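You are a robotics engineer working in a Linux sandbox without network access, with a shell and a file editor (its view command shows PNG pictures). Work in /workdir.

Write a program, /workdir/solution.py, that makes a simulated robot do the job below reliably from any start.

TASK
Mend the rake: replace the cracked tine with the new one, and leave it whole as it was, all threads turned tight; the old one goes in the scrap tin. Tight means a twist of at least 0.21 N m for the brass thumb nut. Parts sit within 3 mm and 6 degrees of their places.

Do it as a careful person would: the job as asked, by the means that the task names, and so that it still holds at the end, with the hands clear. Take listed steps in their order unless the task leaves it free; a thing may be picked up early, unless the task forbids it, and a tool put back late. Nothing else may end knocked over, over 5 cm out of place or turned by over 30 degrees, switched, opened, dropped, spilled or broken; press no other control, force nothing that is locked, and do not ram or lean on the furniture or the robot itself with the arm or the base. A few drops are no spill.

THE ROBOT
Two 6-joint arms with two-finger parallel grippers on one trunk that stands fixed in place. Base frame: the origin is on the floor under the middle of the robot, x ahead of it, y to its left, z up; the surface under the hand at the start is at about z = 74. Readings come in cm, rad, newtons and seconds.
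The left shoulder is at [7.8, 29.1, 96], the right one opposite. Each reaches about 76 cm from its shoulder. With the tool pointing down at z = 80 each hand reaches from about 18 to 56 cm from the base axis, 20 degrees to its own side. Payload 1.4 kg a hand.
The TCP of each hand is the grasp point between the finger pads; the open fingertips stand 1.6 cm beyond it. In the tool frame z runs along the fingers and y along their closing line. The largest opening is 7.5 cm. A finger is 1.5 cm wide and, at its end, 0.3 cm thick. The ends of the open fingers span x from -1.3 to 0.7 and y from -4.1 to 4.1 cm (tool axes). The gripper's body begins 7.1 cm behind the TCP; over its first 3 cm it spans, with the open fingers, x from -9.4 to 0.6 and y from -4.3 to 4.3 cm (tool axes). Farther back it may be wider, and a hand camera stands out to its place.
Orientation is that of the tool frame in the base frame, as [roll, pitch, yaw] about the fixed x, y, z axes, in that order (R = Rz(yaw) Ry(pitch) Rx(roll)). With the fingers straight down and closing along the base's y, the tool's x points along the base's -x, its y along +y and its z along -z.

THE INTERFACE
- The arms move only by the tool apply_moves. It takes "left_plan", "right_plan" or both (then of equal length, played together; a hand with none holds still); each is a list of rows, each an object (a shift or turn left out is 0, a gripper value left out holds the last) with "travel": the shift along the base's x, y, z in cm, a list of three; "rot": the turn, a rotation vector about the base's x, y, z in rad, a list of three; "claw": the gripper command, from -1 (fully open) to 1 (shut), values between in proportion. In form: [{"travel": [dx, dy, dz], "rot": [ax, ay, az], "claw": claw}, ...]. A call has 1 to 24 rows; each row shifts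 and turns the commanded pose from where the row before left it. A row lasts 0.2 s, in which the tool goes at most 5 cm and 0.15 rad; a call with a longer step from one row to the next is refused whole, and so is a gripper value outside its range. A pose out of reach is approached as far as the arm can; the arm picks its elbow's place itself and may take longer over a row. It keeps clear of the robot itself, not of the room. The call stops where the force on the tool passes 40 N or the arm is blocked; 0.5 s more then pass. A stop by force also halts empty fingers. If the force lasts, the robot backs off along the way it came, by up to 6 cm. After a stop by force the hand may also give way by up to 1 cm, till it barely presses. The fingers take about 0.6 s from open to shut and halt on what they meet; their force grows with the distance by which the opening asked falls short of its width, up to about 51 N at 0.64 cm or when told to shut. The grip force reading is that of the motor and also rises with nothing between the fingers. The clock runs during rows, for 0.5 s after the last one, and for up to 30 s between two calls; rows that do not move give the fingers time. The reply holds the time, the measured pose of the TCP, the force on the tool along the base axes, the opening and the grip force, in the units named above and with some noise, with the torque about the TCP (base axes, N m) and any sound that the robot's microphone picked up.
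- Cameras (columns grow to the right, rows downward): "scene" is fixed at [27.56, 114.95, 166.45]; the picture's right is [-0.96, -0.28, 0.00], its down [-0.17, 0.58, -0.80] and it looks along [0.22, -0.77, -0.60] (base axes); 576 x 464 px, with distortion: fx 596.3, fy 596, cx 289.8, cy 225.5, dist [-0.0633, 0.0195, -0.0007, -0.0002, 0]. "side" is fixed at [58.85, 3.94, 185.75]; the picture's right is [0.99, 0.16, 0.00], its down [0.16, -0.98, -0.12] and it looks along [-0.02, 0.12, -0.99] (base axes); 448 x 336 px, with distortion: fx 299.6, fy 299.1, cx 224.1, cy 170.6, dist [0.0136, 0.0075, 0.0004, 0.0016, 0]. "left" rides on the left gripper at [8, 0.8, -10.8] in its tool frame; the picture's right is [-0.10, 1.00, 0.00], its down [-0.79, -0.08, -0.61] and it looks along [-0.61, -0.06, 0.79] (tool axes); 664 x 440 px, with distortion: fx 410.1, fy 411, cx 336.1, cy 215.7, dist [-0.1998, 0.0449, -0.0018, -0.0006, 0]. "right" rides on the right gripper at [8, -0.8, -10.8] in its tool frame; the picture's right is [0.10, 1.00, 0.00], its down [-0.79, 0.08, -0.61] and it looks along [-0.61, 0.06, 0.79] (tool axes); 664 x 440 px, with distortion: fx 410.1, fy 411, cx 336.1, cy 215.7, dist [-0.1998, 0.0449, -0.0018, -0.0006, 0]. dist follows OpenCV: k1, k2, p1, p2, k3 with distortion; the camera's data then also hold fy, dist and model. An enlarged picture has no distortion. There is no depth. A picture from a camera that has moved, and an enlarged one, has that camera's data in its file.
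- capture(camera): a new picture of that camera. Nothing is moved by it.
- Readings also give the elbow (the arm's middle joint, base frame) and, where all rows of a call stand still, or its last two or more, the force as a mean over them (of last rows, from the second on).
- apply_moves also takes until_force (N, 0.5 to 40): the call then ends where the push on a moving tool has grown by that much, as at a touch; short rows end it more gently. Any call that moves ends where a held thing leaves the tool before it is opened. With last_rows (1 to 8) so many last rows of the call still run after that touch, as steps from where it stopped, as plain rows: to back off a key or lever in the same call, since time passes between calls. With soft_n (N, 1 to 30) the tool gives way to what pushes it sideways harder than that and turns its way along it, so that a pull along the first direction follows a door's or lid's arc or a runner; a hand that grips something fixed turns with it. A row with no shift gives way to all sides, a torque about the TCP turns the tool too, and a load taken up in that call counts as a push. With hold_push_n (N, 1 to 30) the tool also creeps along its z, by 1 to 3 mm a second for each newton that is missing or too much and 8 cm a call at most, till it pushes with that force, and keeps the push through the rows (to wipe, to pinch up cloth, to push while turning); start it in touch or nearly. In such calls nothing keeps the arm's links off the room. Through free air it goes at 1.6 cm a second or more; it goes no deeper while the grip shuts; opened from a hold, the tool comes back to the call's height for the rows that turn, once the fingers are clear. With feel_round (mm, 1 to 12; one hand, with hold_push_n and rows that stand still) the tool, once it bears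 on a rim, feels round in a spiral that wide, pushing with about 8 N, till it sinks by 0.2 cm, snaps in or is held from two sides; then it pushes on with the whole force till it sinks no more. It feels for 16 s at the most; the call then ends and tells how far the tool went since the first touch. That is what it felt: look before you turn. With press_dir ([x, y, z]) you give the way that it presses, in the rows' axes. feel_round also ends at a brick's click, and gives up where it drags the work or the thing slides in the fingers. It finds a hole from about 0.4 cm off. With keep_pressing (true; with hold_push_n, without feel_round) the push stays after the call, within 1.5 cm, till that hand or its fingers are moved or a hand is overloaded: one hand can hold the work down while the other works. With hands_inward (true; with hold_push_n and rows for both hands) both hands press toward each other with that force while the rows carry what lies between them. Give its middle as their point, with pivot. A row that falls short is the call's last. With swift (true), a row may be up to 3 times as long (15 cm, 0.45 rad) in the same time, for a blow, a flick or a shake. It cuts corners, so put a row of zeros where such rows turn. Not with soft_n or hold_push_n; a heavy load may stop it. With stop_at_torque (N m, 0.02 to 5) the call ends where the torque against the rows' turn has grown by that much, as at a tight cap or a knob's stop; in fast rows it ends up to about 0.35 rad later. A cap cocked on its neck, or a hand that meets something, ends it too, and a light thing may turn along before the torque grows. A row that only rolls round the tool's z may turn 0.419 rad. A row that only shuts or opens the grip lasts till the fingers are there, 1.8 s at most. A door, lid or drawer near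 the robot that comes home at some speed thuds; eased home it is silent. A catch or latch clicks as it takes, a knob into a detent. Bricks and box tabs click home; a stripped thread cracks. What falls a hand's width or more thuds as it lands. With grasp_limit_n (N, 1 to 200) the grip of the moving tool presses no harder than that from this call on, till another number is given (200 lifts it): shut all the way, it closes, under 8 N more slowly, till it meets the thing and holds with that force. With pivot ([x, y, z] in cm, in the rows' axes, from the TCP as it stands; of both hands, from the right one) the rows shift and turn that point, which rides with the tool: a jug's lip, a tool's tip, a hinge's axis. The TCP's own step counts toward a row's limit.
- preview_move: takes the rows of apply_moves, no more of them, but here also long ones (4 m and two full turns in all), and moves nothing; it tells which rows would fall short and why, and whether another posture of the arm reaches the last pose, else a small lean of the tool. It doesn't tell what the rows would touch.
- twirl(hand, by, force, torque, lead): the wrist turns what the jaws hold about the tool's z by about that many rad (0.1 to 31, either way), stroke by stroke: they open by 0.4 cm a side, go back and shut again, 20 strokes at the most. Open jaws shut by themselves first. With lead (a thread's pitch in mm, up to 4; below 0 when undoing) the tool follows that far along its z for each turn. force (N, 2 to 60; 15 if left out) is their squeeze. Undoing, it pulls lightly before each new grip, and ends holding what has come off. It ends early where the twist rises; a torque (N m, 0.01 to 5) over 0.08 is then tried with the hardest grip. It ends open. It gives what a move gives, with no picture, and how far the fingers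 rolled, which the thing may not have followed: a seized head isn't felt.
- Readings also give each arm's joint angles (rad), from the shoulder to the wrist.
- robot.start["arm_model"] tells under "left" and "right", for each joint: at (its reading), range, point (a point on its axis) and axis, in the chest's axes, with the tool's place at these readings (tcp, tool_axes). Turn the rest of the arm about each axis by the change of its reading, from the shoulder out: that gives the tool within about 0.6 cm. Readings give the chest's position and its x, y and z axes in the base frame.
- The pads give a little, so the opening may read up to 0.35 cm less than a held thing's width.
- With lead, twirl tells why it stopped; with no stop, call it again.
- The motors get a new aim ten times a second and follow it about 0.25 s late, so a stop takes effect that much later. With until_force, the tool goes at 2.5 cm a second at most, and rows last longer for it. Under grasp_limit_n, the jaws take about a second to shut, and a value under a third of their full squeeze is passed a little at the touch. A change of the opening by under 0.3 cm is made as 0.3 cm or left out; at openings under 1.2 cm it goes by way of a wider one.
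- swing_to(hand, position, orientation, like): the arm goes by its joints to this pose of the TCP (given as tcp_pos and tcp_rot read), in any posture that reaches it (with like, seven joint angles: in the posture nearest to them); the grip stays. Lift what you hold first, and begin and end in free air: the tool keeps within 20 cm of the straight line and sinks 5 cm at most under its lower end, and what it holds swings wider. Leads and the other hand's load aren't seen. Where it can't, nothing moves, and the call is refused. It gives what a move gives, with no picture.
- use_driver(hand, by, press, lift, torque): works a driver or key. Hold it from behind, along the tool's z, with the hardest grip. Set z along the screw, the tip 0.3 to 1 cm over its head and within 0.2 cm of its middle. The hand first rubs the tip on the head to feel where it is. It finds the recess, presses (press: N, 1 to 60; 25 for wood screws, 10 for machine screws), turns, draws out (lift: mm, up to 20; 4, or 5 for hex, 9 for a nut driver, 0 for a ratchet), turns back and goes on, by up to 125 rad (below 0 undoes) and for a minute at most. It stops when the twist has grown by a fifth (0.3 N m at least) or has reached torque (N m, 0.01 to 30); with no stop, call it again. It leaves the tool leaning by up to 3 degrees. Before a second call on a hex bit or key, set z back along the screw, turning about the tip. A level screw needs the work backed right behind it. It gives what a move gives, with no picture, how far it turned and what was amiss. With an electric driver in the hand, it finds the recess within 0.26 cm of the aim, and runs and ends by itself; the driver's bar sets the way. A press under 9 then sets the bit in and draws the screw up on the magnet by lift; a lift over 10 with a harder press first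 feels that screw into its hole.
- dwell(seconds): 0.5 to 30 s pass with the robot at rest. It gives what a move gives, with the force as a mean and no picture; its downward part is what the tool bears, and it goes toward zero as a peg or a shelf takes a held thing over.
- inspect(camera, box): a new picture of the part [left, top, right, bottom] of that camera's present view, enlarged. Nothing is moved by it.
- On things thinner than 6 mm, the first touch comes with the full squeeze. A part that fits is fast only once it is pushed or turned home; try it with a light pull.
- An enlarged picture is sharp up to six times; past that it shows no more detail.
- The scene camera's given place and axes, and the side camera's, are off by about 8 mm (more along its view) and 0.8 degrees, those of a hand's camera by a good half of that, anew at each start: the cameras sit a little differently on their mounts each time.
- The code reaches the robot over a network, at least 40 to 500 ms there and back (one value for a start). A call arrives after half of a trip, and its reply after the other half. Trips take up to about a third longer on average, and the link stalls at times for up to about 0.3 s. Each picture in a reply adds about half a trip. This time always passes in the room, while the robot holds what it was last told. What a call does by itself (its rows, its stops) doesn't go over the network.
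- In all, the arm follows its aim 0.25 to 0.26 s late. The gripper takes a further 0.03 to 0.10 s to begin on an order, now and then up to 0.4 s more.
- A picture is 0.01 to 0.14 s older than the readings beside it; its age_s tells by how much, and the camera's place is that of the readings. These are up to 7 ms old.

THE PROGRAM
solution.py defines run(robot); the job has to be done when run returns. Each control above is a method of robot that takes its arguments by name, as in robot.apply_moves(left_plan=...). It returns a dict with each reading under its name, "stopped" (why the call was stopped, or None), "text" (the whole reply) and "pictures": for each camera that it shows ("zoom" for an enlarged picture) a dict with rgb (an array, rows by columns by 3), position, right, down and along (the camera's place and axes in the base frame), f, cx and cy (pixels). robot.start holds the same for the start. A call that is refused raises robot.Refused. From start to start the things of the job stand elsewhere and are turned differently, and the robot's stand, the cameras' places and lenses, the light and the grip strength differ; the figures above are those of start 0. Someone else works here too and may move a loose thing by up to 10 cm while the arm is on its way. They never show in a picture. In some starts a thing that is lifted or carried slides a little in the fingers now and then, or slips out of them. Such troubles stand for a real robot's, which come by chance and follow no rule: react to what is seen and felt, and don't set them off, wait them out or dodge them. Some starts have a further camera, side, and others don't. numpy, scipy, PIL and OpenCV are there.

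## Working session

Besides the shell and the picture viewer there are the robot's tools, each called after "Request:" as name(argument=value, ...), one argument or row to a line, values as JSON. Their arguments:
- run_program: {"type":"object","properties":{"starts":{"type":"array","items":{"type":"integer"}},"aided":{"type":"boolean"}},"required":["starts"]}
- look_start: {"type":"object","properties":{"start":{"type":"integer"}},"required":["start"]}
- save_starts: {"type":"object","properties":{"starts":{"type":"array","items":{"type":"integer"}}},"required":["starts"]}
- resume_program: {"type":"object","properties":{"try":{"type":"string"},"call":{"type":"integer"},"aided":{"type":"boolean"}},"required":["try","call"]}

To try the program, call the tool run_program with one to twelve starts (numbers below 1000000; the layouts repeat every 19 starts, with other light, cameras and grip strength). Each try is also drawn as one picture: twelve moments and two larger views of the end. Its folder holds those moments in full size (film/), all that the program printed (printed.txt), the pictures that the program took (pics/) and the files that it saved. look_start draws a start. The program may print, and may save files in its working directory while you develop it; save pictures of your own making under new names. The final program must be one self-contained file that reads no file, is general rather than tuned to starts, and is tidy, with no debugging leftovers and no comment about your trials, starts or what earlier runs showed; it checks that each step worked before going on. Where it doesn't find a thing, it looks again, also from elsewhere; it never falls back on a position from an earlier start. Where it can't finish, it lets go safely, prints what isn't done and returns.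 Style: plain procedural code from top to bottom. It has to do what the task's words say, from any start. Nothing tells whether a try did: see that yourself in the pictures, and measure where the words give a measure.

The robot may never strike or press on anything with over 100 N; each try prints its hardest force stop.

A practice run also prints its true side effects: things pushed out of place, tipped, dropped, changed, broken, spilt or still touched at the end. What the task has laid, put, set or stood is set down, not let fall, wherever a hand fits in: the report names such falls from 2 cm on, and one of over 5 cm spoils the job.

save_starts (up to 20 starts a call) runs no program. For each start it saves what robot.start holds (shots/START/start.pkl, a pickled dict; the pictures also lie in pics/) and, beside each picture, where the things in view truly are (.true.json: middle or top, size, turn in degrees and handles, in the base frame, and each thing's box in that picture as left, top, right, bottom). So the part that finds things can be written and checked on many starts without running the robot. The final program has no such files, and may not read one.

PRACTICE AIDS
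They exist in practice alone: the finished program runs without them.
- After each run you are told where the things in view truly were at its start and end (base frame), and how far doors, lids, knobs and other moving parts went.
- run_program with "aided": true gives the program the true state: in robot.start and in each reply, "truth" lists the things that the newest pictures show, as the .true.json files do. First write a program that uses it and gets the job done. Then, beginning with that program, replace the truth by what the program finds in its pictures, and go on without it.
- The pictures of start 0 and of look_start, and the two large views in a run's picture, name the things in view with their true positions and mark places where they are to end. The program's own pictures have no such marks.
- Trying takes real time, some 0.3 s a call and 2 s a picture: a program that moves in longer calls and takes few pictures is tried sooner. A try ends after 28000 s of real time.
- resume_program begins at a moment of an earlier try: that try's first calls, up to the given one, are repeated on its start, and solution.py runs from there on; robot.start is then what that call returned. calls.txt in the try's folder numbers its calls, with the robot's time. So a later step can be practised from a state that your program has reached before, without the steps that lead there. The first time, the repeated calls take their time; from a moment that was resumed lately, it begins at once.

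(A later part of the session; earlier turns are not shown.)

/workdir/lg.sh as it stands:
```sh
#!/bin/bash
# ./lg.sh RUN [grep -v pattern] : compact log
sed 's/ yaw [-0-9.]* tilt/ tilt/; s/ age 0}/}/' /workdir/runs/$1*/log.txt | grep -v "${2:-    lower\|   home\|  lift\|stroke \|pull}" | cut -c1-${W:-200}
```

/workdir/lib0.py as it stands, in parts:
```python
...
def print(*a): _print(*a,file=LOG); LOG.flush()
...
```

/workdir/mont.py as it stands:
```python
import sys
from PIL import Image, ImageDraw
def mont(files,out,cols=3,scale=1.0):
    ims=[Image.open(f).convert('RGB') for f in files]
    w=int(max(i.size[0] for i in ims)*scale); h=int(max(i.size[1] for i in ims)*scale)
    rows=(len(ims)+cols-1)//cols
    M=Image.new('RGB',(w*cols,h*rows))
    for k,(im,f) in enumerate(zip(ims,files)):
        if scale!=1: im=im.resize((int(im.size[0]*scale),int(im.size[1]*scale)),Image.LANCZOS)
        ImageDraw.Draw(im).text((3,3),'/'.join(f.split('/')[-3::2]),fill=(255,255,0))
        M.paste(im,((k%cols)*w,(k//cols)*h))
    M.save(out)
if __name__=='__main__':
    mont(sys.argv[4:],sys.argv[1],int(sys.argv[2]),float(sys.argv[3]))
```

View /workdir/runs/028_start11/film.png

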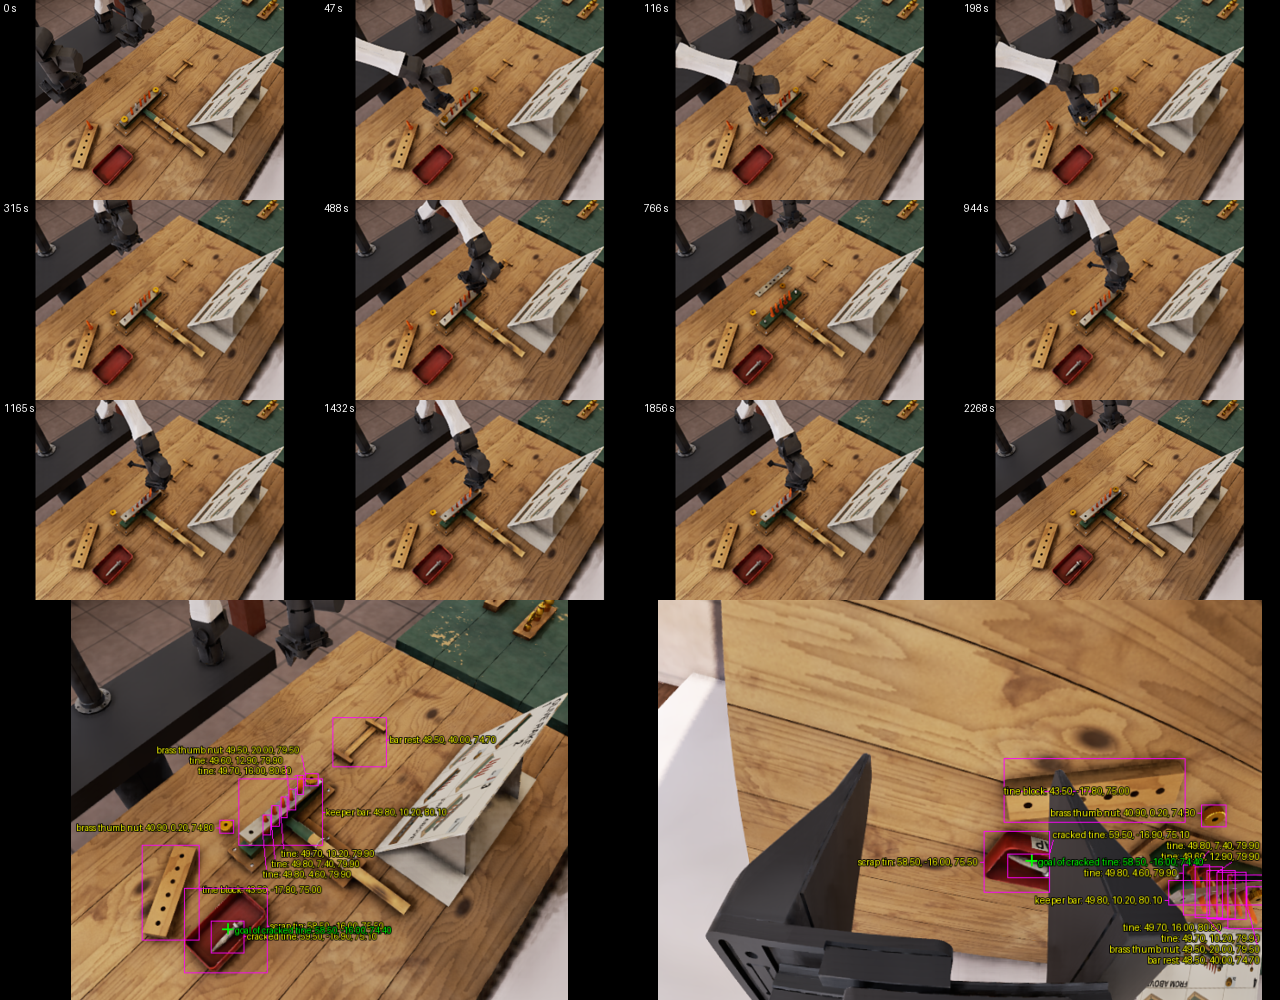

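```bash
cd /workdir && d=runs/028_start11; python3 mont.py v/a.jpg 3 0.75 $d/n117_* $d/n119_* $d/n121_* $d/n123_* $d/n124_* $d/n126_* $d/n142_* $d/n144_* $d/n154_* ; grep -n "c50[0-9]\|c51[0-9]\|c52[0-9]\|c53[0-9]" $d/log.txt | cut -c1-200 | sed 's/{true.*//' | head -50
```

```text
428: stroke 0 c501 t919 [49.88 20.15 81.11] lead [0.26 0.06 -0.58] F (-3.20 -0.10 1.40) Tz 0.07 w 2.84 49N 
429:     home c503 t925 [49.35 19.71 80.77] lead [0.05 -0.05 0.18] F (-0.60 0.40 -0.20) Tz -0.03 w 3.92 0N [0.10 0.06 0.51] [0.00 0.00 0.00]
430:     home c504 t927 [49.30 19.74 81.03] lead [0.18 -0.03 0.57] F (-0.20 0.50 -0.30) Tz 0.03 w 3.92 0N [0.15 0.03 0.24] [0.00 0.00 0.00]
431:     home c505 t928 [49.41 19.71 81.33] lead [0.19 0.02 0.46] F (-0.80 0.80 -1.10) Tz 0.00 w 3.92 0N [0.04 0.06 -0.06] [0.00 -0.00 0.00]
432: stroke 1 c508 t935 [49.92 20.41 81.14] lead [0.38 0.01 -0.52] F (-11.80 1.80 1.10) Tz 0.08 w 2.84 47N 
436:     home c512 t942 [49.45 19.85 80.71] lead [0.01 -0.06 0.25] F (0.50 -0.10 -1.10) Tz -0.05 w 3.92 0N [-0.01 -0.08 0.47] [-0.00 0.00 0.00]
437:     home c513 t943 [49.29 19.82 81.05] lead [0.17 -0.10 0.54] F (0.40 0.80 -1.40) Tz -0.01 w 3.92 0N [0.15 -0.06 0.13] [-0.00 0.00 0.00]
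438:     home c514 t944 [49.46 19.78 81.23] lead [0.12 -0.10 0.36] F (-0.40 0.00 -0.60) Tz -0.03 w 3.92 0N [-0.02 -0.02 -0.05] [-0.00 -0.00 0.00]
439: stroke 2 c517 t951 [50.03 20.69 81.07] lead [0.25 -0.32 -0.52] F (-1.10 -0.60 2.70) Tz 0.09 w 2.84 47N 
440:     home c519 t957 [49.31 19.75 80.72] lead [0.15 -0.06 0.31] F (0.00 1.00 -1.00) Tz -0.04 w 3.92 0N [0.13 0.02 0.46] [0.00 0.00 0.00]
441:     home c520 t958 [49.39 19.77 80.99] lead [0.18 -0.07 0.41] F (-0.20 0.50 -1.30) Tz 0.03 w 3.92 0N [0.05 -0.01 0.19] [-0.00 0.00 -0.00]
442: stroke 3 c523 t965 [50.01 20.75 80.80] lead [0.26 -0.37 -0.52] F (-6.70 1.40 -0.10) Tz 0.12 w 2.84 47N 
443:     home c525 t971 [47.00 19.54 80.13] lead [2.47 0.30 1.06] F (-2.10 -1.60 -0.20) Tz -0.11 w 3.78 0N [2.45 0.23 1.04] [-0.04 -4.60 2.32]
444:     home c526 t972 [49.52 19.85 82.51] lead [0.04 0.27 -0.25] F (-1.70 0.30 0.20) Tz -0.01 w 3.78 0N [-0.08 -0.08 -1.34] [0.00 -0.00 0.00]
445:     home c527 t974 [49.62 19.95 81.84] lead [-0.12 0.11 -0.65] F (-0.10 0.80 1.10) Tz 0.00 w 3.78 0N [-0.18 -0.18 -0.66] [0.00 -0.00 -0.00]
446:     home c528 t975 [49.44 19.92 81.04] lead [-0.08 -0.01 -0.39] F (0.50 0.40 0.80) Tz -0.05 w 3.78 0N [0.00 -0.16 0.13] [0.00 -0.00 -0.00]
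448: stroke 4 c531 t982 [49.64 20.44 80.98] lead [0.00 0.00 0.00] F (1.80 -0.60 -0.10) Tz 0.01 w 2.88 48N 
453:     home c535 t987 [49.39 19.99 81.09] lead [0.18 -0.37 -0.07] F (-2.20 1.50 0.00) Tz -0.06 w 3.89 0N [0.06 -0.22 -0.01] [0.00 -0.00 0.00]
454:     home c536 t988 [49.41 19.93 81.11] lead [0.20 -0.59 -0.10] F (-2.70 1.60 0.60) Tz -0.07 w 3.89 0N [0.04 -0.17 -0.03] [0.00 -0.00 0.00]
455:     home c537 t989 [49.41 19.92 81.11] lead [0.23 -0.62 -0.10] F (-2.50 1.40 0.70) Tz -0.05 w 3.89 0N [0.04 -0.16 -0.03] [-0.00 -0.00 -0.00]
456:     home c538 t991 [49.42 19.89 81.13] lead [0.25 -0.69 -0.12] F (-3.60 2.30 -0.30) Tz -0.02 w 3.89 0N [0.03 -0.13 -0.05] [-0.00 -0.00 0.00]
```

View /workdir/v/a.jpg

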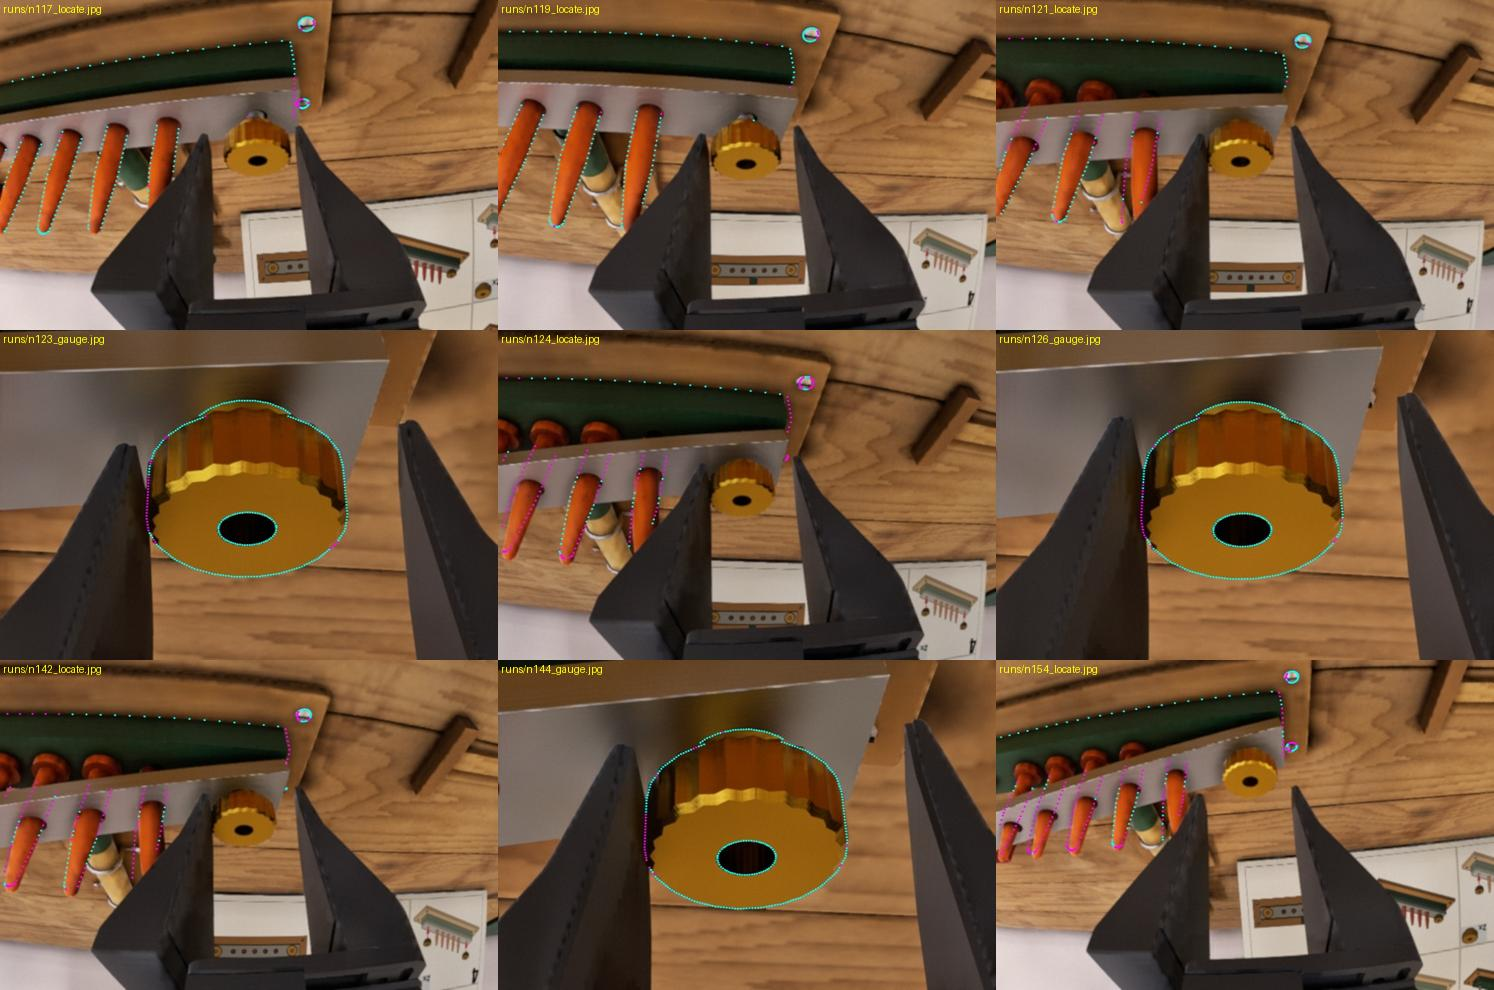

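```bash
cd /workdir && W=230 ./lg.sh 028_start12 "    lower\|   home\|  lift" | sed -n '/put the keeper bar back/,$p' | head -60; for s in 10 17 2; do echo == $s; W=200 ./lg.sh 028_start$s/ "    lower\|   home\|  lift" | sed -n '/check the result/,$p' | head -48; done
cat > solution.py <<'E'
import cv2, numpy as np
def run(robot):
    print({k: v for k, v in robot.start.items() if k.startswith('left')})
    print(robot.start.get('text'))
    for cam in ('left', 'scene'):
        robot.capture(camera=cam)
    robot.inspect(camera='scene', box=[230, 140, 350, 240])
    r = robot.dwell(seconds=1.0)
    print(r['text'])
E
```

```text
===== put the keeper bar back
KEEP at call 431 cpu 20
take keeper bar left 0.00 ([35.20 6.07 75.67] yaw -89.94 lean 27.79)
      [105 locate] share 0.93 n 104 x [-0.19 -0.14 0.09] [-0.11 -0.11 -0.24]
      [106 look_again] share 0.91 n 140 x [0.13 -0.10 -0.05] [-0.10 0.15 0.09]
reached c443 t884 [35.35 5.94 75.71] lead [0.26 -0.17 -1.00] F (-5.40 3.40 8.70) Tz -0.01 w 4.82 0N keeper bar [-0.02 0.03 -0.09] {true [35.3, 4.9, 74.4] tilt 0 err [-0.10 -0.03 -0.02] tilt 0 age 6}
      [107 locate] share 0.92 n 41 x [-0.04 -0.05 0.03] [-0.05 0.02 -0.12]
free spot [35.64 5.43 74.00] 1.00
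      [109 locate] share 0.00 n 0 x [0.00 0.00 0.00] [0.00 0.00 0.00]
      [110 locate] share 0.00 n 0 x [0.00 0.00 0.00] [0.00 0.00 0.00]
free spot [35.64 5.43 74.00] 1.00
      [112 locate] share 0.83 n 71 x [0.07 0.13 -0.03] [0.14 -0.05 0.21]
free spot [35.64 5.43 74.00] 1.00
      [114 locate] share 0.87 n 8 x [-0.06 0.01 -0.04] [0.08 0.16 -0.13]
free spot [35.64 5.43 74.00] 1.00
      [116 locate] share 0.92 n 30 x [-0.09 -0.09 0.01] [-0.14 0.06 -0.11]
free spot [35.64 5.43 74.00] 1.00
      [118 locate] share 0.88 n 143 x [0.09 0.03 0.07] [-0.18 -0.10 0.13]
free spot [35.64 5.43 74.00] 1.00
TROUBLE there is no room on the bench for the keeper bar
KEEP at call 462 cpu 22
      [120 locate] share 0.92 n 87 x [0.06 0.05 -0.02] [0.05 -0.02 0.13]
free spot [35.64 5.43 74.00] 1.00
      [122 locate] share 0.91 n 14 x [-0.05 0.00 -0.03] [0.06 0.11 -0.08]
free spot [35.64 5.43 74.00] 1.00
      [124 locate] share 0.89 n 78 x [0.05 0.08 -0.01] [0.12 -0.04 0.12]
free spot [35.64 5.43 74.00] 1.00
      [126 locate] share 0.89 n 8 x [-0.05 0.01 -0.03] [0.07 0.13 -0.09]
free spot [35.64 5.43 74.00] 1.00
      [128 locate] share 0.93 n 28 x [-0.10 -0.08 -0.02] [-0.09 0.10 -0.12]
free spot [35.64 5.43 74.00] 1.00
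      [130 locate] share 0.89 n 144 x [0.05 -0.04 0.06] [-0.18 -0.05 0.04]
free spot [35.64 5.43 74.00] 1.00
TROUBLE there is no room on the bench for the keeper bar
KEEP at call 479 cpu 23
      [132 locate] share 0.66 n 8 x [0.03 0.03 0.00] [0.02 -0.04 0.05]
      [133 locate] share 0.66 n 8 x [0.04 0.05 0.04] [0.11 -0.08 -0.06]
free spot [35.64 5.43 74.00] 1.00
      [135 locate] share 0.00 n 0 x [0.00 0.00 0.00] [0.00 0.00 0.00]
      [136 locate] share 0.00 n 0 x [0.00 0.00 0.00] [0.00 0.00 0.00]
free spot [35.64 5.43 74.00] 1.00
      [138 locate] share 0.86 n 77 x [0.03 0.08 -0.02] [0.14 0.01 0.13]
free spot [35.64 5.43 74.00] 1.00
      [140 locate] share 0.87 n 86 x [-0.13 -0.05 -0.05] [0.02 0.26 -0.29]
free spot [35.64 5.43 74.00] 1.00
      [142 locate] share 0.89 n 24 x [-0.04 -0.05 -0.00] [-0.09 0.04 -0.05]
free spot [35.64 5.43 74.00] 1.00
      [144 locate] share 0.83 n 9 x [-0.06 0.03 -0.07] [0.13 0.13 0.02]
free spot [35.64 5.43 74.00] 1.00
TROUBLE there is no room on the bench for the keeper bar
KEEP at call 494 cpu 24
      [146 locate] share 0.82 n 10 x [0.04 0.02 0.01] [0.00 -0.06 0.09]
free spot [35.64 5.43 74.00] 1.00
      [148 locate] share 0.00 n 0 x [0.00 0.00 0.00] [0.00 0.00 0.00]
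      [149 locate] share 0.00 n 0 x [0.00 0.00 0.00] [0.00 0.00 0.00]
free spot [35.64 5.43 74.00] 1.00
      [151 locate] share 0.80 n 70 x [0.04 0.06 -0.00] [0.10 -0.04 0.11]
free spot [35.64 5.43 74.00] 1.00
      [153 locate] share 0.00 n 0 x [0.00 0.00 0.00] [0.00 0.00 0.00]
      [154 locate] share 0.00 n 0 x [0.00 0.00 0.00] [0.00 0.00 0.00]
== 10
== 17
== 2sed: can't read /workdir/runs/028_start10/*/log.txt: No such file or directory
sed: can't read /workdir/runs/028_start17/*/log.txt: No such file or directory
sed: can't read /workdir/runs/028_start2/*/log.txt: No such file or directory
```

Request:
resume_program(
  try="028_start11",
  call=524,
  aided=true,
)

```text
start 11: the program ran to its end; ended at 972 s after 4 calls; force stops 0; side effects: rake tine1 is still touched; rake keeper is still touched; picture: runs/029_start11/film.png
truly, at the start (base frame, cm): tine middle [49.5, 15.6, 79.8], turned -90.0 degrees; tine middle [49.5, 12.8, 79.8], turned -90.0 degrees; tine middle [49.5, 10.0, 79.8], turned -90.0 degrees; tine middle [39.7, -11.4, 78.8], turned -59.0 degrees; tine middle [49.5, 4.4, 79.8], turned -90.0 degrees; keeper bar middle [49.5, 10.0, 77.9], turned -90.0 degrees; brass thumb nut middle [49.5, 20.0, 79.1], turned -90.0 degrees; brass thumb nut middle [49.5, 0.0, 79.1], turned -90.0 degrees; cracked tine middle [49.5, 7.2, 79.8], turned -90.0 degrees; rake scrap top [58.5, -16.0, 74.4], turned -90.0 degrees; tine block middle [43.6, -17.8, 75.0], turned -59.0 degrees; bar rest middle [48.5, 40.0, 74.7], turned -90.0 degrees; scrap tin middle [58.5, -16.0, 75.5], turned -90.0 degrees
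truly, at the end (base frame, cm): tine middle [50.2, 16.4, 80.7], turned -99.0 degrees; tine middle [49.9, 13.0, 79.9], turned -76.0 degrees; tine middle [50.0, 10.2, 79.9], turned -104.0 degrees; tine middle [50.0, 7.4, 80.1], turned -45.0 degrees; tine middle [50.1, 4.6, 80.0], turned -45.0 degrees; keeper bar middle [50.1, 10.2, 80.4], turned -87.0 degrees; brass thumb nut middle [49.5, 20.0, 79.7], turned -102.0 degrees; brass thumb nut middle [40.9, 0.2, 74.8], turned 54.0 degrees; cracked tine middle [59.5, -16.9, 75.1], turned -179.0 degrees; rake scrap top [58.5, -16.0, 74.4], turned -90.0 degrees; bar rest middle [48.5, 40.0, 74.7], turned -90.0 degrees; tine block middle [43.5, -17.8, 75.0], turned -58.0 degrees; leaflet middle [79.8, 37.6, 87.3], turned -90.0 degrees; scrap tin middle [58.5, -16.0, 75.5], turned -90.0 degrees
{'left_tcp_pos': [46.65, 19.48, 80.1], 'left_tcp_rot': [3.109, 0.295, -3.002], 'left_contact_force': [-6.2, -0.4, 3.6], 'left_mean force': [-7.66, 0.65, 2.06], 'left_torque': [-0.05, -0.09, -0.14], 'left_grip_width': 3.78, 'left_finger_force': 0.0, 'left_joint angles': [0.272, 0.648, 0.0, 1.688, 0.548, 1.717, 0.398], 'left_elbow': [23.3, 25.19, 117.1], "left joints allow a turn about the tool's z of": [2.618, -1.571]}
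time_s: 969.7
left_tcp_pos: [46.65, 19.48, 80.1]
left_tcp_rot: [3.109, 0.295, -3.002]
left_contact_force: [-6.2, -0.4, 3.6]
left_mean force: [-7.66, 0.65, 2.06]
left_torque: [-0.05, -0.09, -0.14]
left_grip_width: 3.78
left_finger_force: 0.0
left_joint angles: [0.272, 0.648, 0.0, 1.688, 0.548, 1.717, 0.398]
left_elbow: [23.3, 25.19, 117.1]
right_tcp_pos: [29.86, -37.85, 93.77]
right_tcp_rot: [3.138, 0.162, -2.845]
right_contact_force: [-0.5, -0.3, 0.1]
right_mean force: [0.06, 0.01, 0.0]
right_torque: [0.01, -0.03, 0.0]
right_grip_width: 7.45
right_finger_force: 0.0
right_joint angles: [-0.284, -0.051, 0.0, 2.026, 1.031, 1.478, -0.574]
right_elbow: [6.6, -30.2, 122.4]
left joints allow a turn about the tool's z of: [2.618, -1.571]
chest position: [-0.0, -0.02, 96.0]
chest axes: [[1.0, 0.0, 0.0001], [0.0, 1.0, 0.0], [-0.0001, 0.0, 1.0]]
time_s: 971.9
left_tcp_pos: [46.65, 19.48, 80.1]
left_tcp_rot: [3.109, 0.295, -3.002]
left_contact_force: [-5.7, -0.1, 2.4]
left_mean force: [-6.23, 0.23, 2.35]
left_torque: [-0.02, -0.08, -0.15]
left_grip_width: 3.78
left_finger_force: 0.0
left_joint angles: [0.272, 0.648, 0.0, 1.688, 0.548, 1.717, 0.398]
left_elbow: [23.3, 25.19, 117.1]
right_tcp_pos: [29.86, -37.85, 93.77]
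right_tcp_rot: [3.138, 0.162, -2.845]
right_contact_force: [-0.6, -0.1, 0.9]
right_mean force: [0.02, 0.14, -0.07]
right_torque: [0.0, -0.02, 0.02]
right_grip_width: 7.45
right_finger_force: 0.0
right_joint angles: [-0.284, -0.051, 0.0, 2.026, 1.031, 1.478, -0.574]
right_elbow: [6.6, -30.2, 122.4]
chest position: [-0.0, -0.02, 96.0]
chest axes: [[1.0, 0.0, 0.0001], [0.0, 1.0, 0.0], [-0.0001, 0.0, 1.0]]
```

```bash
cd /workdir; ls runs/029_start11/pics; python3 mont.py v/a.jpg 2 1.0 runs/029_start11/pics/*left.png runs/029_start11/pics/*zoom*.png; for s in 10 17 2; do echo == $s; sed 's/ yaw [-0-9.]* tilt/ tilt/; s/ age 0}/}/' runs/028_start$s/log.txt | grep -v "    lower\|   home\|  lift" | sed -n '/check the result/,$p' | cut -c1-170| head -40; done
```

```text
579_left.json
579_left.png
580_scene.json
580_scene.png
581_zoom.json
581_zoom.png
== 10
===== check the result
KEEP at call 842 cpu 38
      [216 locate] share 0.96 n 160 x [0.03 0.04 0.02] [0.13 -0.02 -0.07]
      [217 look_again] share 0.97 n 160 x [-0.05 0.05 0.01] [0.06 -0.44 0.15]
      [218 look_again] share 0.93 n 160 x [-0.12 -0.01 0.09] [-0.03 0.56 0.22]
      [219 look_again] share 0.95 n 149 x [-0.07 -0.10 0.02] [-0.76 -0.22 1.08]
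      [220 look_again] share 0.99 n 65 x [0.27 0.01 -0.12] [0.19 -1.06 -0.24]
      [221 look_again] share 0.99 n 74 x [-0.07 -0.02 0.11] [0.32 -0.40 -0.27]
      [222 look_again] share 1.00 n 70 x [0.31 0.17 -0.22] [0.10 -0.20 0.23]
      [223 look_again] share 1.00 n 70 x [0.20 0.13 -0.14] [0.18 -0.11 -0.78]
      [224 look_again] share 1.00 n 73 x [-0.26 -0.03 0.35] [0.47 -1.83 -0.51]
TROUBLE the new tine is not seen in its place
KEEP at call 854 cpu 39
      [225 locate] share 0.96 n 151 x [0.04 -0.04 -0.04] [-0.04 0.02 -0.10]
      [226 look_again] share 0.95 n 156 x [-0.00 -0.01 0.04] [-0.11 0.21 -0.10]
      [227 look_again] share 0.94 n 155 x [0.01 -0.01 0.03] [0.31 -0.01 0.97]
      [228 look_again] share 0.96 n 173 x [0.03 -0.00 0.01] [0.12 0.17 -0.27]
      [229 look_again] share 1.00 n 64 x [0.10 -0.02 -0.03] [-0.05 -0.50 0.04]
      [230 look_again] share 0.97 n 72 x [-0.05 -0.03 0.10] [0.11 -0.48 -0.34]
      [231 look_again] share 1.00 n 69 x [0.06 0.00 -0.02] [0.13 -0.06 0.06]
      [232 look_again] share 1.00 n 69 x [0.20 0.09 -0.14] [-0.16 0.18 -0.61]
      [233 look_again] share 0.95 n 71 x [-0.01 -0.01 0.11] [0.15 -1.00 0.44]
TROUBLE the new tine is not seen in its place
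KEEP at call 865 cpu 40
      [234 locate] share 0.64 n 100 x [-0.00 0.05 0.03] [0.04 -0.09 0.10]
      [235 locate] share 0.69 n 107 x [-0.00 -0.02 -0.02] [0.20 -0.28 0.44]
      [236 look_again] share 0.96 n 153 x [-0.02 -0.05 0.01] [-0.09 0.29 -0.17]
      [237 look_again] share 0.91 n 149 x [0.03 -0.08 -0.06] [-0.13 -0.09 -1.10]
      [238 look_again] share 0.94 n 113 x [0.01 -0.09 0.01] [1.07 0.53 0.95]
      [239 look_again] share 0.99 n 63 x [-0.09 0.03 0.09] [0.60 -0.73 0.21]
      [240 look_again] share 0.99 n 73 x [0.07 -0.05 -0.07] [0.39 0.01 -0.34]
      [241 look_again] share 1.00 n 71 x [-0.10 -0.02 0.03] [-0.16 0.28 0.05]
      [242 look_again] share 1.00 n 70 x [-0.04 0.04 -0.01] [-0.00 0.10 0.07]
      [243 look_again] share 1.00 n 72 x [0.08 -0.10 0.02] [1.15 -0.66 0.61]
TROUBLE the new tine is not seen in its place
KEEP at call 876 cpu 41
      [244 locate] share 0.92 n 162 x [-0.01 0.15 0.05] [0.17 -0.10 0.09]
      [245 look_again] share 0.97 n 158 x [0.02 -0.00 -0.06] [0.11 -0.11 0.17]
      [246 look_again] share 0.94 n 156 x [0.04 0.01 -0.08] [-0.04 -0.14 0.33]
      [247 look_again] share 0.97 n 119 x [-0.03 -0.01 -0.05] [0.10 -0.09 1.10]
== 17
===== check the result
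KEEP at call 804 cpu 31
      [168 locate] share 0.98 n 164 x [0.00 0.01 0.02] [0.04 -0.01 -0.02]
      [169 look_again] share 0.90 n 153 x [-0.02 0.03 0.02] [0.02 -0.40 0.11]
      [170 look_again] share 0.93 n 162 x [-0.08 -0.01 0.07] [-0.06 0.55 0.85]
      [171 look_again] share 0.95 n 157 x [-0.04 -0.08 -0.00] [-0.36 -0.07 3.24]
      [172 look_again] share 0.94 n 59 x [0.16 0.01 -0.08] [0.20 -0.68 -0.18]
      [173 look_again] share 0.93 n 69 x [-0.10 -0.03 0.16] [0.36 -1.06 0.41]
      [174 look_again] share 1.00 n 70 x [0.26 0.14 -0.18] [0.25 -0.32 0.84]
      [175 look_again] share 1.00 n 70 x [0.21 0.16 -0.13] [0.56 -0.53 -0.24]
      [176 look_again] share 0.93 n 69 x [-0.18 -0.02 0.27] [0.39 -1.86 0.42]
      [177 locate] share 0.85 n 18 x [0.08 -0.18 0.02] [-0.13 -0.12 -0.19]
      [178 recognise] share 0.44 n 62 x [3.41 -0.71 -0.24] [-0.50 -5.47 -10.07]
      [179 recognise] share 0.40 n 50 x [0.70 -0.11 -0.88] [-3.63 -11.66 2.65]
      [180 recognise] share 0.44 n 84 x [-0.72 -0.58 0.81] [-8.63 -13.05 -7.61]
      [181 recognise] share 0.71 n 33 x [-0.17 0.36 0.33] [4.80 -3.50 -4.50]
      [182 recognise] share 0.67 n 6 x [0.02 1.56 0.21] [-1.86 -0.66 2.09]
      [183 recognise] share 0.57 n 6 x [0.09 -0.73 0.09] [2.04 -0.32 -2.08]
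      [184 recognise] share 0.45 n 81 x [0.29 -0.08 -0.52] [-6.08 8.03 2.00]
      [185 recognise] share 0.46 n 84 x [0.06 0.06 -0.20] [7.91 9.93 -2.16]
found cracked tine loose {true [58.1, -21.7, 75.1] tilt 96 err [-3.87 0.58 0.84] tilt 80}
      [186 look_again] share 0.59 n 89 x [0.22 -0.20 -0.02] [-0.58 1.07 -0.62]
TROUBLE the cracked tine is not in the tin
KEEP at call 820 cpu 33
      [187 locate] share 0.99 n 160 x [-0.04 0.09 0.02] [0.12 -0.00 0.04]
      [188 look_again] share 0.92 n 152 x [-0.02 0.00 -0.02] [-0.08 0.19 0.11]
      [189 look_again] share 0.94 n 156 x [0.00 -0.01 0.01] [-0.03 0.13 -0.31]
      [190 look_again] share 0.96 n 177 x [-0.00 -0.01 -0.02] [0.05 0.40 0.92]
      [191 look_again] share 0.97 n 65 x [0.08 -0.01 -0.04] [-0.16 -0.39 -0.09]
      [192 look_again] share 0.96 n 71 x [-0.01 -0.02 0.05] [0.11 -0.80 0.03]
      [193 look_again] share 1.00 n 70 x [0.11 0.05 -0.08] [0.08 -0.44 0.63]
      [194 look_again] share 1.00 n 69 x [0.11 0.07 -0.09] [0.07 -0.24 -0.18]
      [195 look_again] share 0.92 n 69 x [-0.04 -0.00 0.11] [0.11 -1.00 0.23]
TROUBLE the new tine is not seen in its place
KEEP at call 831 cpu 34
      [196 locate] share 0.98 n 156 x [0.11 -0.13 -0.02] [-0.07 -0.01 -0.23]
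      [197 look_again] share 0.90 n 145 x [0.03 -0.00 0.01] [0.19 -0.02 0.05]
      [198 look_again] share 0.93 n 153 x [-0.00 0.02 -0.00] [0.02 0.08 0.96]
      [199 look_again] share 0.96 n 169 x [-0.01 0.00 0.02] [-0.03 -0.19 0.00]
      [200 look_again] share 0.99 n 65 x [0.05 0.01 -0.01] [0.03 -0.51 0.05]
== 2
===== check the result
KEEP at call 939 cpu 38
      [202 locate] share 0.94 n 157 x [-0.05 0.14 0.09] [0.21 -0.07 0.09]
      [203 look_again] share 0.96 n 151 x [-0.06 0.06 -0.02] [0.13 -0.29 0.08]
      [204 look_again] share 0.95 n 176 x [-0.02 0.01 0.01] [-0.05 -0.04 -1.38]
      [205 look_again] share 0.92 n 171 x [-0.02 -0.05 -0.03] [0.00 0.19 -2.10]
      [206 look_again] share 0.98 n 57 x [0.02 0.02 0.14] [-0.34 -2.04 0.12]
      [207 look_again] share 0.99 n 72 x [-0.15 0.01 0.25] [0.29 -1.98 -0.44]
      [208 look_again] share 1.00 n 69 x [0.15 0.05 -0.11] [0.20 -0.51 0.07]
      [209 look_again] share 1.00 n 54 x [0.34 0.15 -0.30] [0.26 -0.39 0.12]
      [210 look_again] share 1.00 n 70 x [0.09 -0.01 0.05] [-0.10 -1.82 0.72]
      [211 locate] share 0.54 n 53 x [0.12 -0.19 0.00] [-0.03 -0.06 -0.26]
      [212 locate] share 0.55 n 55 x [0.14 -0.22 -0.04] [0.21 0.08 -0.21]
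      [213 recognise] share 0.53 n 47 x [0.49 -0.87 -1.04] [6.69 -3.25 6.44]
      [214 recognise] share 0.61 n 48 x [0.45 0.08 -0.69] [2.21 -2.20 3.76]
      [215 recognise] share 0.53 n 52 x [-0.58 0.13 0.62] [3.45 -2.99 6.39]
      [216 recognise] share 0.55 n 46 x [-0.23 0.77 0.30] [-2.09 3.10 -2.70]
      [217 recognise] share 0.56 n 77 x [0.45 0.34 -0.90] [-7.51 2.24 -1.21]
      [218 recognise] share 0.46 n 39 x [-0.83 0.96 1.09] [-4.37 -0.30 -6.72]
      [219 recognise] share 0.48 n 53 x [-0.17 -0.12 -0.04] [-5.65 5.44 3.16]
      [220 recognise] share 0.45 n 82 x [-0.04 0.58 -0.02] [4.11 -1.78 0.26]
found cracked tine loose {true [58.1, -9.2, 75.1] tilt 96 err [-4.41 -0.32 0.76] tilt 58}
      [221 look_again] share 0.72 n 98 x [0.14 -0.22 0.08] [-0.10 0.46 -0.20]
TROUBLE the cracked tine is not in the tin
KEEP at call 956 cpu 40
      [222 locate] share 0.97 n 156 x [-0.01 0.00 -0.04] [0.03 0.07 -0.06]
      [223 look_again] share 0.93 n 147 x [-0.01 0.19 0.16] [0.25 -0.25 0.20]
      [224 look_again] share 0.90 n 161 x [0.01 0.18 0.13] [0.32 -0.20 0.13]
      [225 look_again] share 0.95 n 179 x [-0.03 0.18 0.18] [0.27 -0.28 -0.40]
      [226 look_again] share 0.98 n 49 x [0.08 0.15 0.14] [0.22 -0.08 0.08]
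      [227 look_again] share 1.00 n 73 x [0.02 0.18 0.20] [0.20 -1.24 -0.42]
TROUBLE the tine is not seen in its place
KEEP at call 964 cpu 41
      [228 locate] share 0.70 n 112 x [0.11 -0.10 0.07] [0.03 -0.12 -0.18]
      [229 locate] share 0.70 n 114 x [0.03 -0.16 0.09] [0.23 -0.35 -0.12]
      [230 look_again] share 0.96 n 154 x [0.01 -0.12 -0.13] [-0.26 0.22 -0.26]
      [231 look_again] share 0.94 n 172 x [-0.01 -0.14 -0.11] [-0.18 -0.03 -0.10]
      [232 look_again] share 0.93 n 174 x [0.01 -0.15 -0.12] [-0.10 0.11 -0.11]
      [233 look_again] share 0.98 n 46 x [-0.04 -0.12 -0.06] [-0.12 -0.29 -0.07]
      [234 look_again] share 0.97 n 74 x [-0.10 -0.14 -0.01] [0.02 -0.51 -0.24]
```

View /workdir/v/a.jpg

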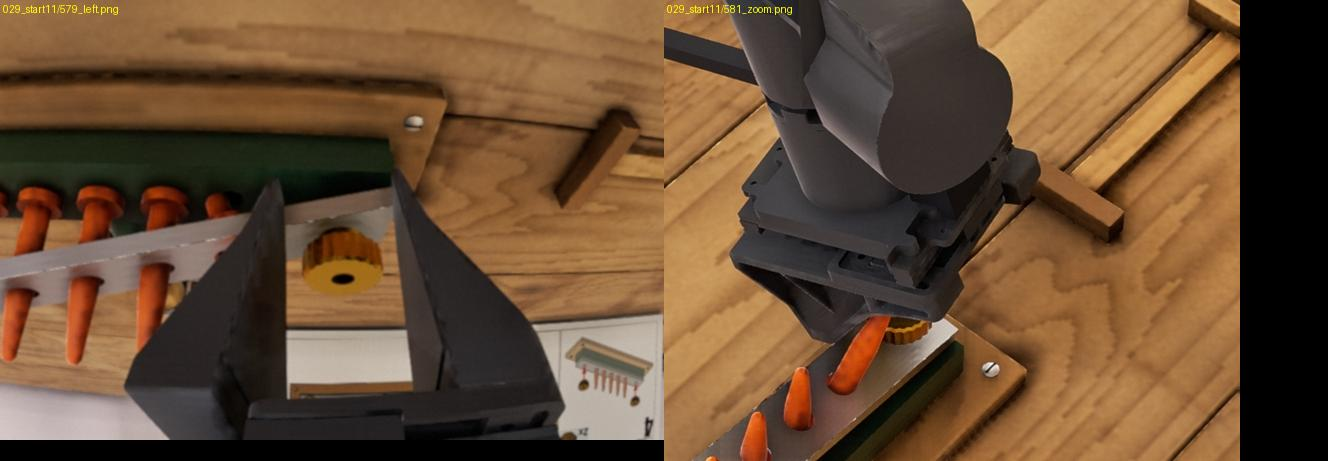

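```bash
cd /workdir; python3 mont.py v/a.jpg 3 0.75 runs/028_start17/n177_* runs/028_start17/n181_* runs/028_start17/n186_* runs/028_start2/n211_* runs/028_start2/n217_* runs/028_start2/n221_* ; for d in runs/028_start* runs/027_start*; do echo $d $(grep -B12 "^found cracked" $d/log.txt | grep "recognise" | awk '{print $4, $6}' | sort -r | head -3 | tr '\n' ';') $(grep "^found cracked" $d/log.txt | sed 's/.*err//' | tr '\n' ' '); done
```

```text
runs/028_start1 0.99 185;0.99 185;0.99 184; [0.01 0.20 0.13] tilt 95 age 0} [0.07 -0.09 0.06] tilt 95 age 0}
runs/028_start10 0.91 173;0.90 170;0.89 139; [0.02 -0.03 0.07] tilt 95 age 0} [-4.76 1.86 1.03] tilt 116 age 0} [0.08 -0.24 -0.04] tilt 95 age 0}
runs/028_start11 1.00 192;1.00 191;0.91 180; [-0.04 -0.01 0.01] tilt 95 age 0}
runs/028_start12 1.00 192;1.00 192;1.00 189; [0.02 -0.03 0.09] tilt 96 age 0} [0.10 0.06 0.01] tilt 96 age 0}
runs/028_start13 0.99 189;0.99 188;0.98 182; [-0.03 -0.09 0.01] tilt 96 age 0} [-0.03 -0.10 -0.02] tilt 96 age 0}
runs/028_start14 1.00 199;1.00 198;1.00 198; [-4.31 0.69 0.12] tilt 70 age 0} [-0.01 0.07 0.08] tilt 97 age 0}
runs/028_start15 0.99 190;0.99 189;0.85 167; [0.02 -0.01 0.06] tilt 95 age 0} [-3.66 1.75 -0.15] tilt 89 age 0}
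runs/028_start16 0.99 191;0.99 187;0.99 187; [0.06 0.12 -0.09] tilt 96 age 0} [0.15 -0.06 0.02] tilt 96 age 0}
runs/028_start17 0.99 159;0.99 159;0.99 159; [0.00 0.06 0.08] tilt 96 age 0} [-3.87 0.58 0.84] tilt 80 age 0} [-0.03 -0.06 0.18] tilt 95 age 0} [-3.99 0.21 0.67] tilt 115 age 0}
runs/028_start2 0.99 182;0.99 182;0.90 168; [0.07 0.07 -0.06] tilt 96 age 0} [-4.41 -0.32 0.76] tilt 58 age 0} [-2.00 -0.78 1.47] tilt 107 age 0}
runs/028_start6 1.00 195;1.00 193;1.00 192; [0.06 0.00 0.04] tilt 96 age 0} [0.14 -0.14 0.03] tilt 96 age 0}
runs/028_start7 1.00 186;0.99 186;0.99 185; [0.02 -0.04 0.05] tilt 96 age 0} [0.03 -0.04 0.03] tilt 96 age 0} [-0.01 -0.04 0.08] tilt 96 age 0}
runs/027_start2
runs/027_start5 1.00 191;1.00 190;1.00 188; [0.05 0.11 0.04] tilt 95 age 0} [0.10 0.02 0.04] tilt 96 age 0}
runs/027_start8 0.99 191;0.99 191;0.99 191; [-0.03 0.00 0.15] tilt 96 age 0} [0.13 -0.25 0.10] tilt 96 age 0}
runs/027_start9 1.00 193;1.00 191;1.00 190; [0.07 0.08 0.08] tilt 96 age 0} [0.14 -0.04 0.12] tilt 96 age 0}
```

View /workdir/v/a.jpg

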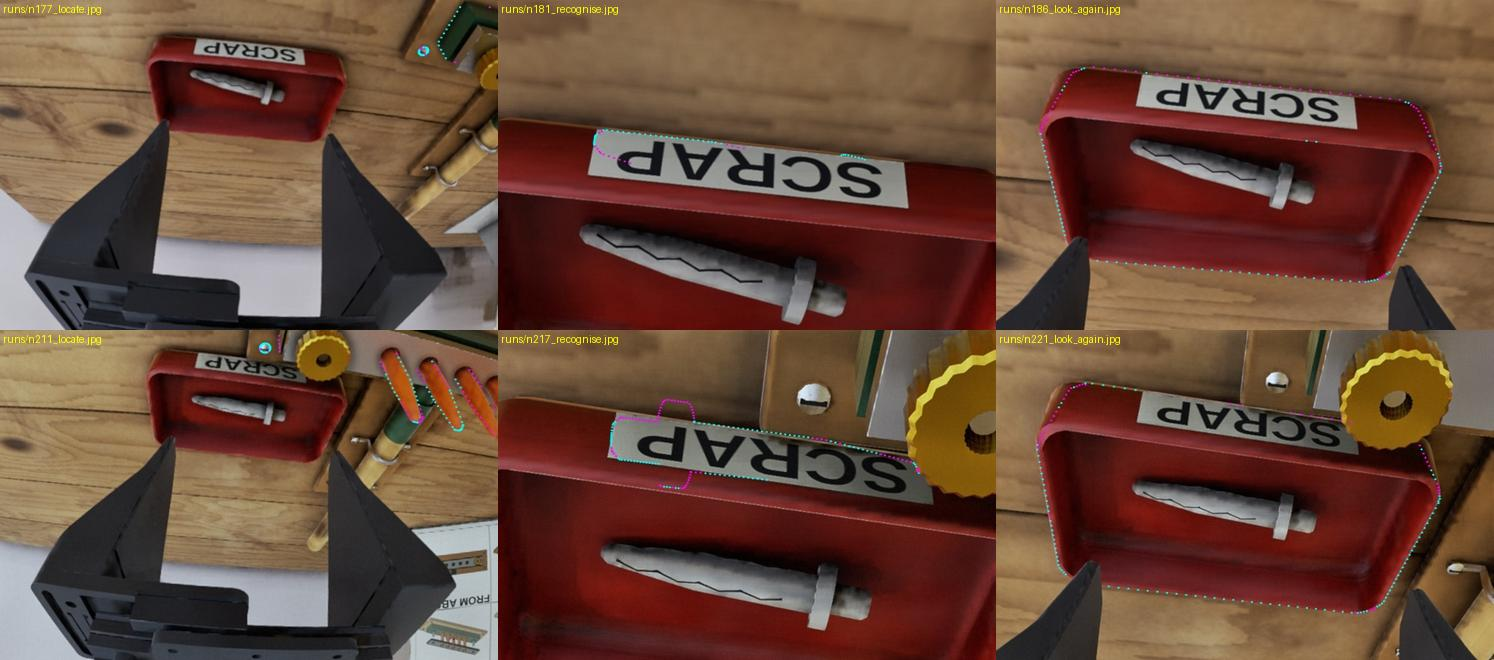

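```bash
cd /workdir && cat > t_stats.py <<'E'
import glob,re,sys,collections
import numpy as np
res=collections.defaultdict(list)
for d in sorted(sum([glob.glob('runs/%s*/log.txt'%r) for r in sys.argv[1:]],[])):
    L=open(d).read().split('\n'); step=''; buf=[]
    for l in L:
        if l.startswith('====='): step=l[6:]
        m=re.match(r'\s+\[(\d+) (\w+)\] share ([\d.]+) n (\d+)',l)
        if m:
            n,tag,sh,c=m.groups(); sh=float(sh); c=int(c)
            if tag=='recognise': buf.append((sh,c,n))
            elif tag!='locate': res[(tag,step)].append((sh,c,d[5:-8]+':'+n))
            if tag=='locate': buf=[]
        if l.startswith('found'):
            b=max([x for x in buf if x[1]>20] or buf); res[('found',' '.join(l.split()[1:3]))].append((b[0],b[1],d[5:-8]+':'+b[2]))
for k,v in sorted(res.items()):
    v.sort(); print(k,len(v),'median %.2f n %d'%(np.median([x[0] for x in v]),np.median([x[1] for x in v])),'min n',min(x[1] for x in v),' '.join('%.2f/%d(%s)'%(x[0],x[1],x[2].replace('_start','s')) for x in v[:3]))
E
python3 t_stats.py 027 028
```

```text
('calibrate', 'find the rake, the new tine and the tin') 34 median 0.96 n 148 min n 142 0.93/152(027s9:3) 0.94/142(028s14:3) 0.94/145(027s5:3)
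('check_tines', 'put the cracked tine in the tin') 80 median 0.99 n 119 min n 96 0.95/113(028s11:60) 0.96/113(028s17:74) 0.96/115(028s7:62)
('check_tines', 'put the keeper bar back') 20 median 1.00 n 119 min n 102 0.98/102(027s8:112) 0.98/108(027s8:106) 0.98/118(027s8:116)
('check_tines', 'set the new tine in') 75 median 1.00 n 119 min n 97 0.96/107(028s1:100) 0.97/117(028s1:101) 0.98/97(027s5:91)
('found', 'cracked tine') 34 median 0.99 n 186 min n 33 0.53/71(028s17:254) 0.54/73(028s2:273) 0.57/52(028s14:76)
('found', 'keeper bar') 2 median 0.88 n 184 min n 179 0.87/179(027s8:97) 0.88/190(028s10:124)
('found', 'left nut') 3 median 0.93 n 185 min n 139 0.90/185(028s16:66) 0.93/139(028s2:65) 0.97/190(028s10:58)
('found', 'new tine') 16 median 0.91 n 85 min n 73 0.87/87(028s10:7) 0.88/81(028s16:8) 0.89/81(028s11:8)
('found', 'right nut') 4 median 0.97 n 179 min n 152 0.95/152(028s2:161) 0.97/188(028s10:177) 0.98/171(027s9:143)
('found', 'scrap tin') 16 median 0.70 n 116 min n 106 0.65/106(028s1:19) 0.65/108(028s14:17) 0.66/114(028s17:19)
('gauge', 'screw the left nut tight') 229 median 0.93 n 233 min n 211 0.84/214(028s11:138) 0.86/218(028s11:183) 0.87/214(028s11:147)
('gauge', 'screw the right nut tight') 118 median 0.97 n 245 min n 222 0.88/222(028s17:153) 0.89/226(028s7:151) 0.90/234(028s7:163)
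('gauge', 'take the left nut off') 92 median 0.96 n 243 min n 226 0.90/226(028s12:42) 0.91/230(028s7:51) 0.91/232(028s11:47)
('gauge', 'take the right nut off') 87 median 0.97 n 247 min n 225 0.89/225(027s5:34) 0.91/232(028s7:33) 0.93/236(028s7:25)
('look_again', 'check the result') 258 median 0.96 n 73 min n 11 0.10/11(028s10:295) 0.12/14(028s17:226) 0.49/25(028s2:264)
('look_again', 'put the cracked tine in the tin') 61 median 0.73 n 93 min n 51 0.44/51(028s12:72) 0.49/55(028s7:70) 0.57/66(028s11:68)
('look_again', 'put the keeper bar back') 31 median 0.98 n 132 min n 40 0.25/40(027s8:95) 0.81/132(028s11:101) 0.87/139(027s5:97)
('look_again', 'screw the left nut tight') 53 median 0.95 n 205 min n 171 0.79/171(028s2:117) 0.87/177(028s2:119) 0.88/198(028s16:134)
('look_again', 'screw the right nut tight') 44 median 0.96 n 209 min n 0 0.00/0(028s2:159) 0.76/162(027s9:150) 0.94/196(028s2:175)
('look_again', 'set the new tine in') 30 median 0.98 n 111 min n 87 0.95/90(028s1:93) 0.96/108(028s1:98) 0.97/110(028s15:95)
('look_again', 'take the keeper bar off') 32 median 0.97 n 103 min n 43 0.82/43(028s11:55) 0.82/133(028s11:57) 0.87/43(028s2:69)
('look_again', 'take the left nut off') 32 median 0.95 n 207 min n 103 0.47/103(028s16:55) 0.91/196(027s9:40) 0.93/194(028s6:40)
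('look_again', 'take the right nut off') 31 median 0.96 n 211 min n 197 0.92/201(028s7:35) 0.93/202(028s15:34) 0.93/208(027s8:35)
('look_at_load', 'put the cracked tine in the tin') 15 median 0.92 n 72 min n 63 0.90/63(028s16:94) 0.91/74(027s8:68) 0.92/66(027s5:71)
('look_at_load', 'put the keeper bar back') 30 median 0.97 n 164 min n 87 0.83/131(028s6:108) 0.88/156(027s5:102) 0.88/156(027s9:98)
('look_at_load', 'screw the left nut tight') 35 median 0.91 n 179 min n 160 0.87/175(028s11:113) 0.89/176(028s11:111) 0.89/177(028s16:129)
('look_at_load', 'screw the right nut tight') 29 median 0.97 n 181 min n 169 0.90/178(028s2:180) 0.91/180(028s10:194) 0.91/180(028s2:179)
('look_at_load', 'set the new tine in') 31 median 0.95 n 72 min n 64 0.87/76(027s9:85) 0.88/64(028s1:97) 0.90/71(028s11:92)
('look_at_load', 'take the keeper bar off') 16 median 0.97 n 164 min n 122 0.90/122(028s12:60) 0.94/142(028s6:58) 0.94/168(027s5:60)
('look_at_load', 'take the left nut off') 15 median 0.93 n 187 min n 178 0.90/181(028s14:52) 0.91/187(028s1:54) 0.92/180(028s15:51)
('look_at_load', 'take the right nut off') 16 median 0.97 n 181 min n 175 0.89/179(028s2:35) 0.90/182(028s6:35) 0.91/183(027s2:36)
('sight_rake', 'find the rake, the new tine and the tin') 32 median 0.87 n 214 min n 191 0.82/191(028s12:2) 0.83/225(028s13:4) 0.84/217(027s9:2)
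```

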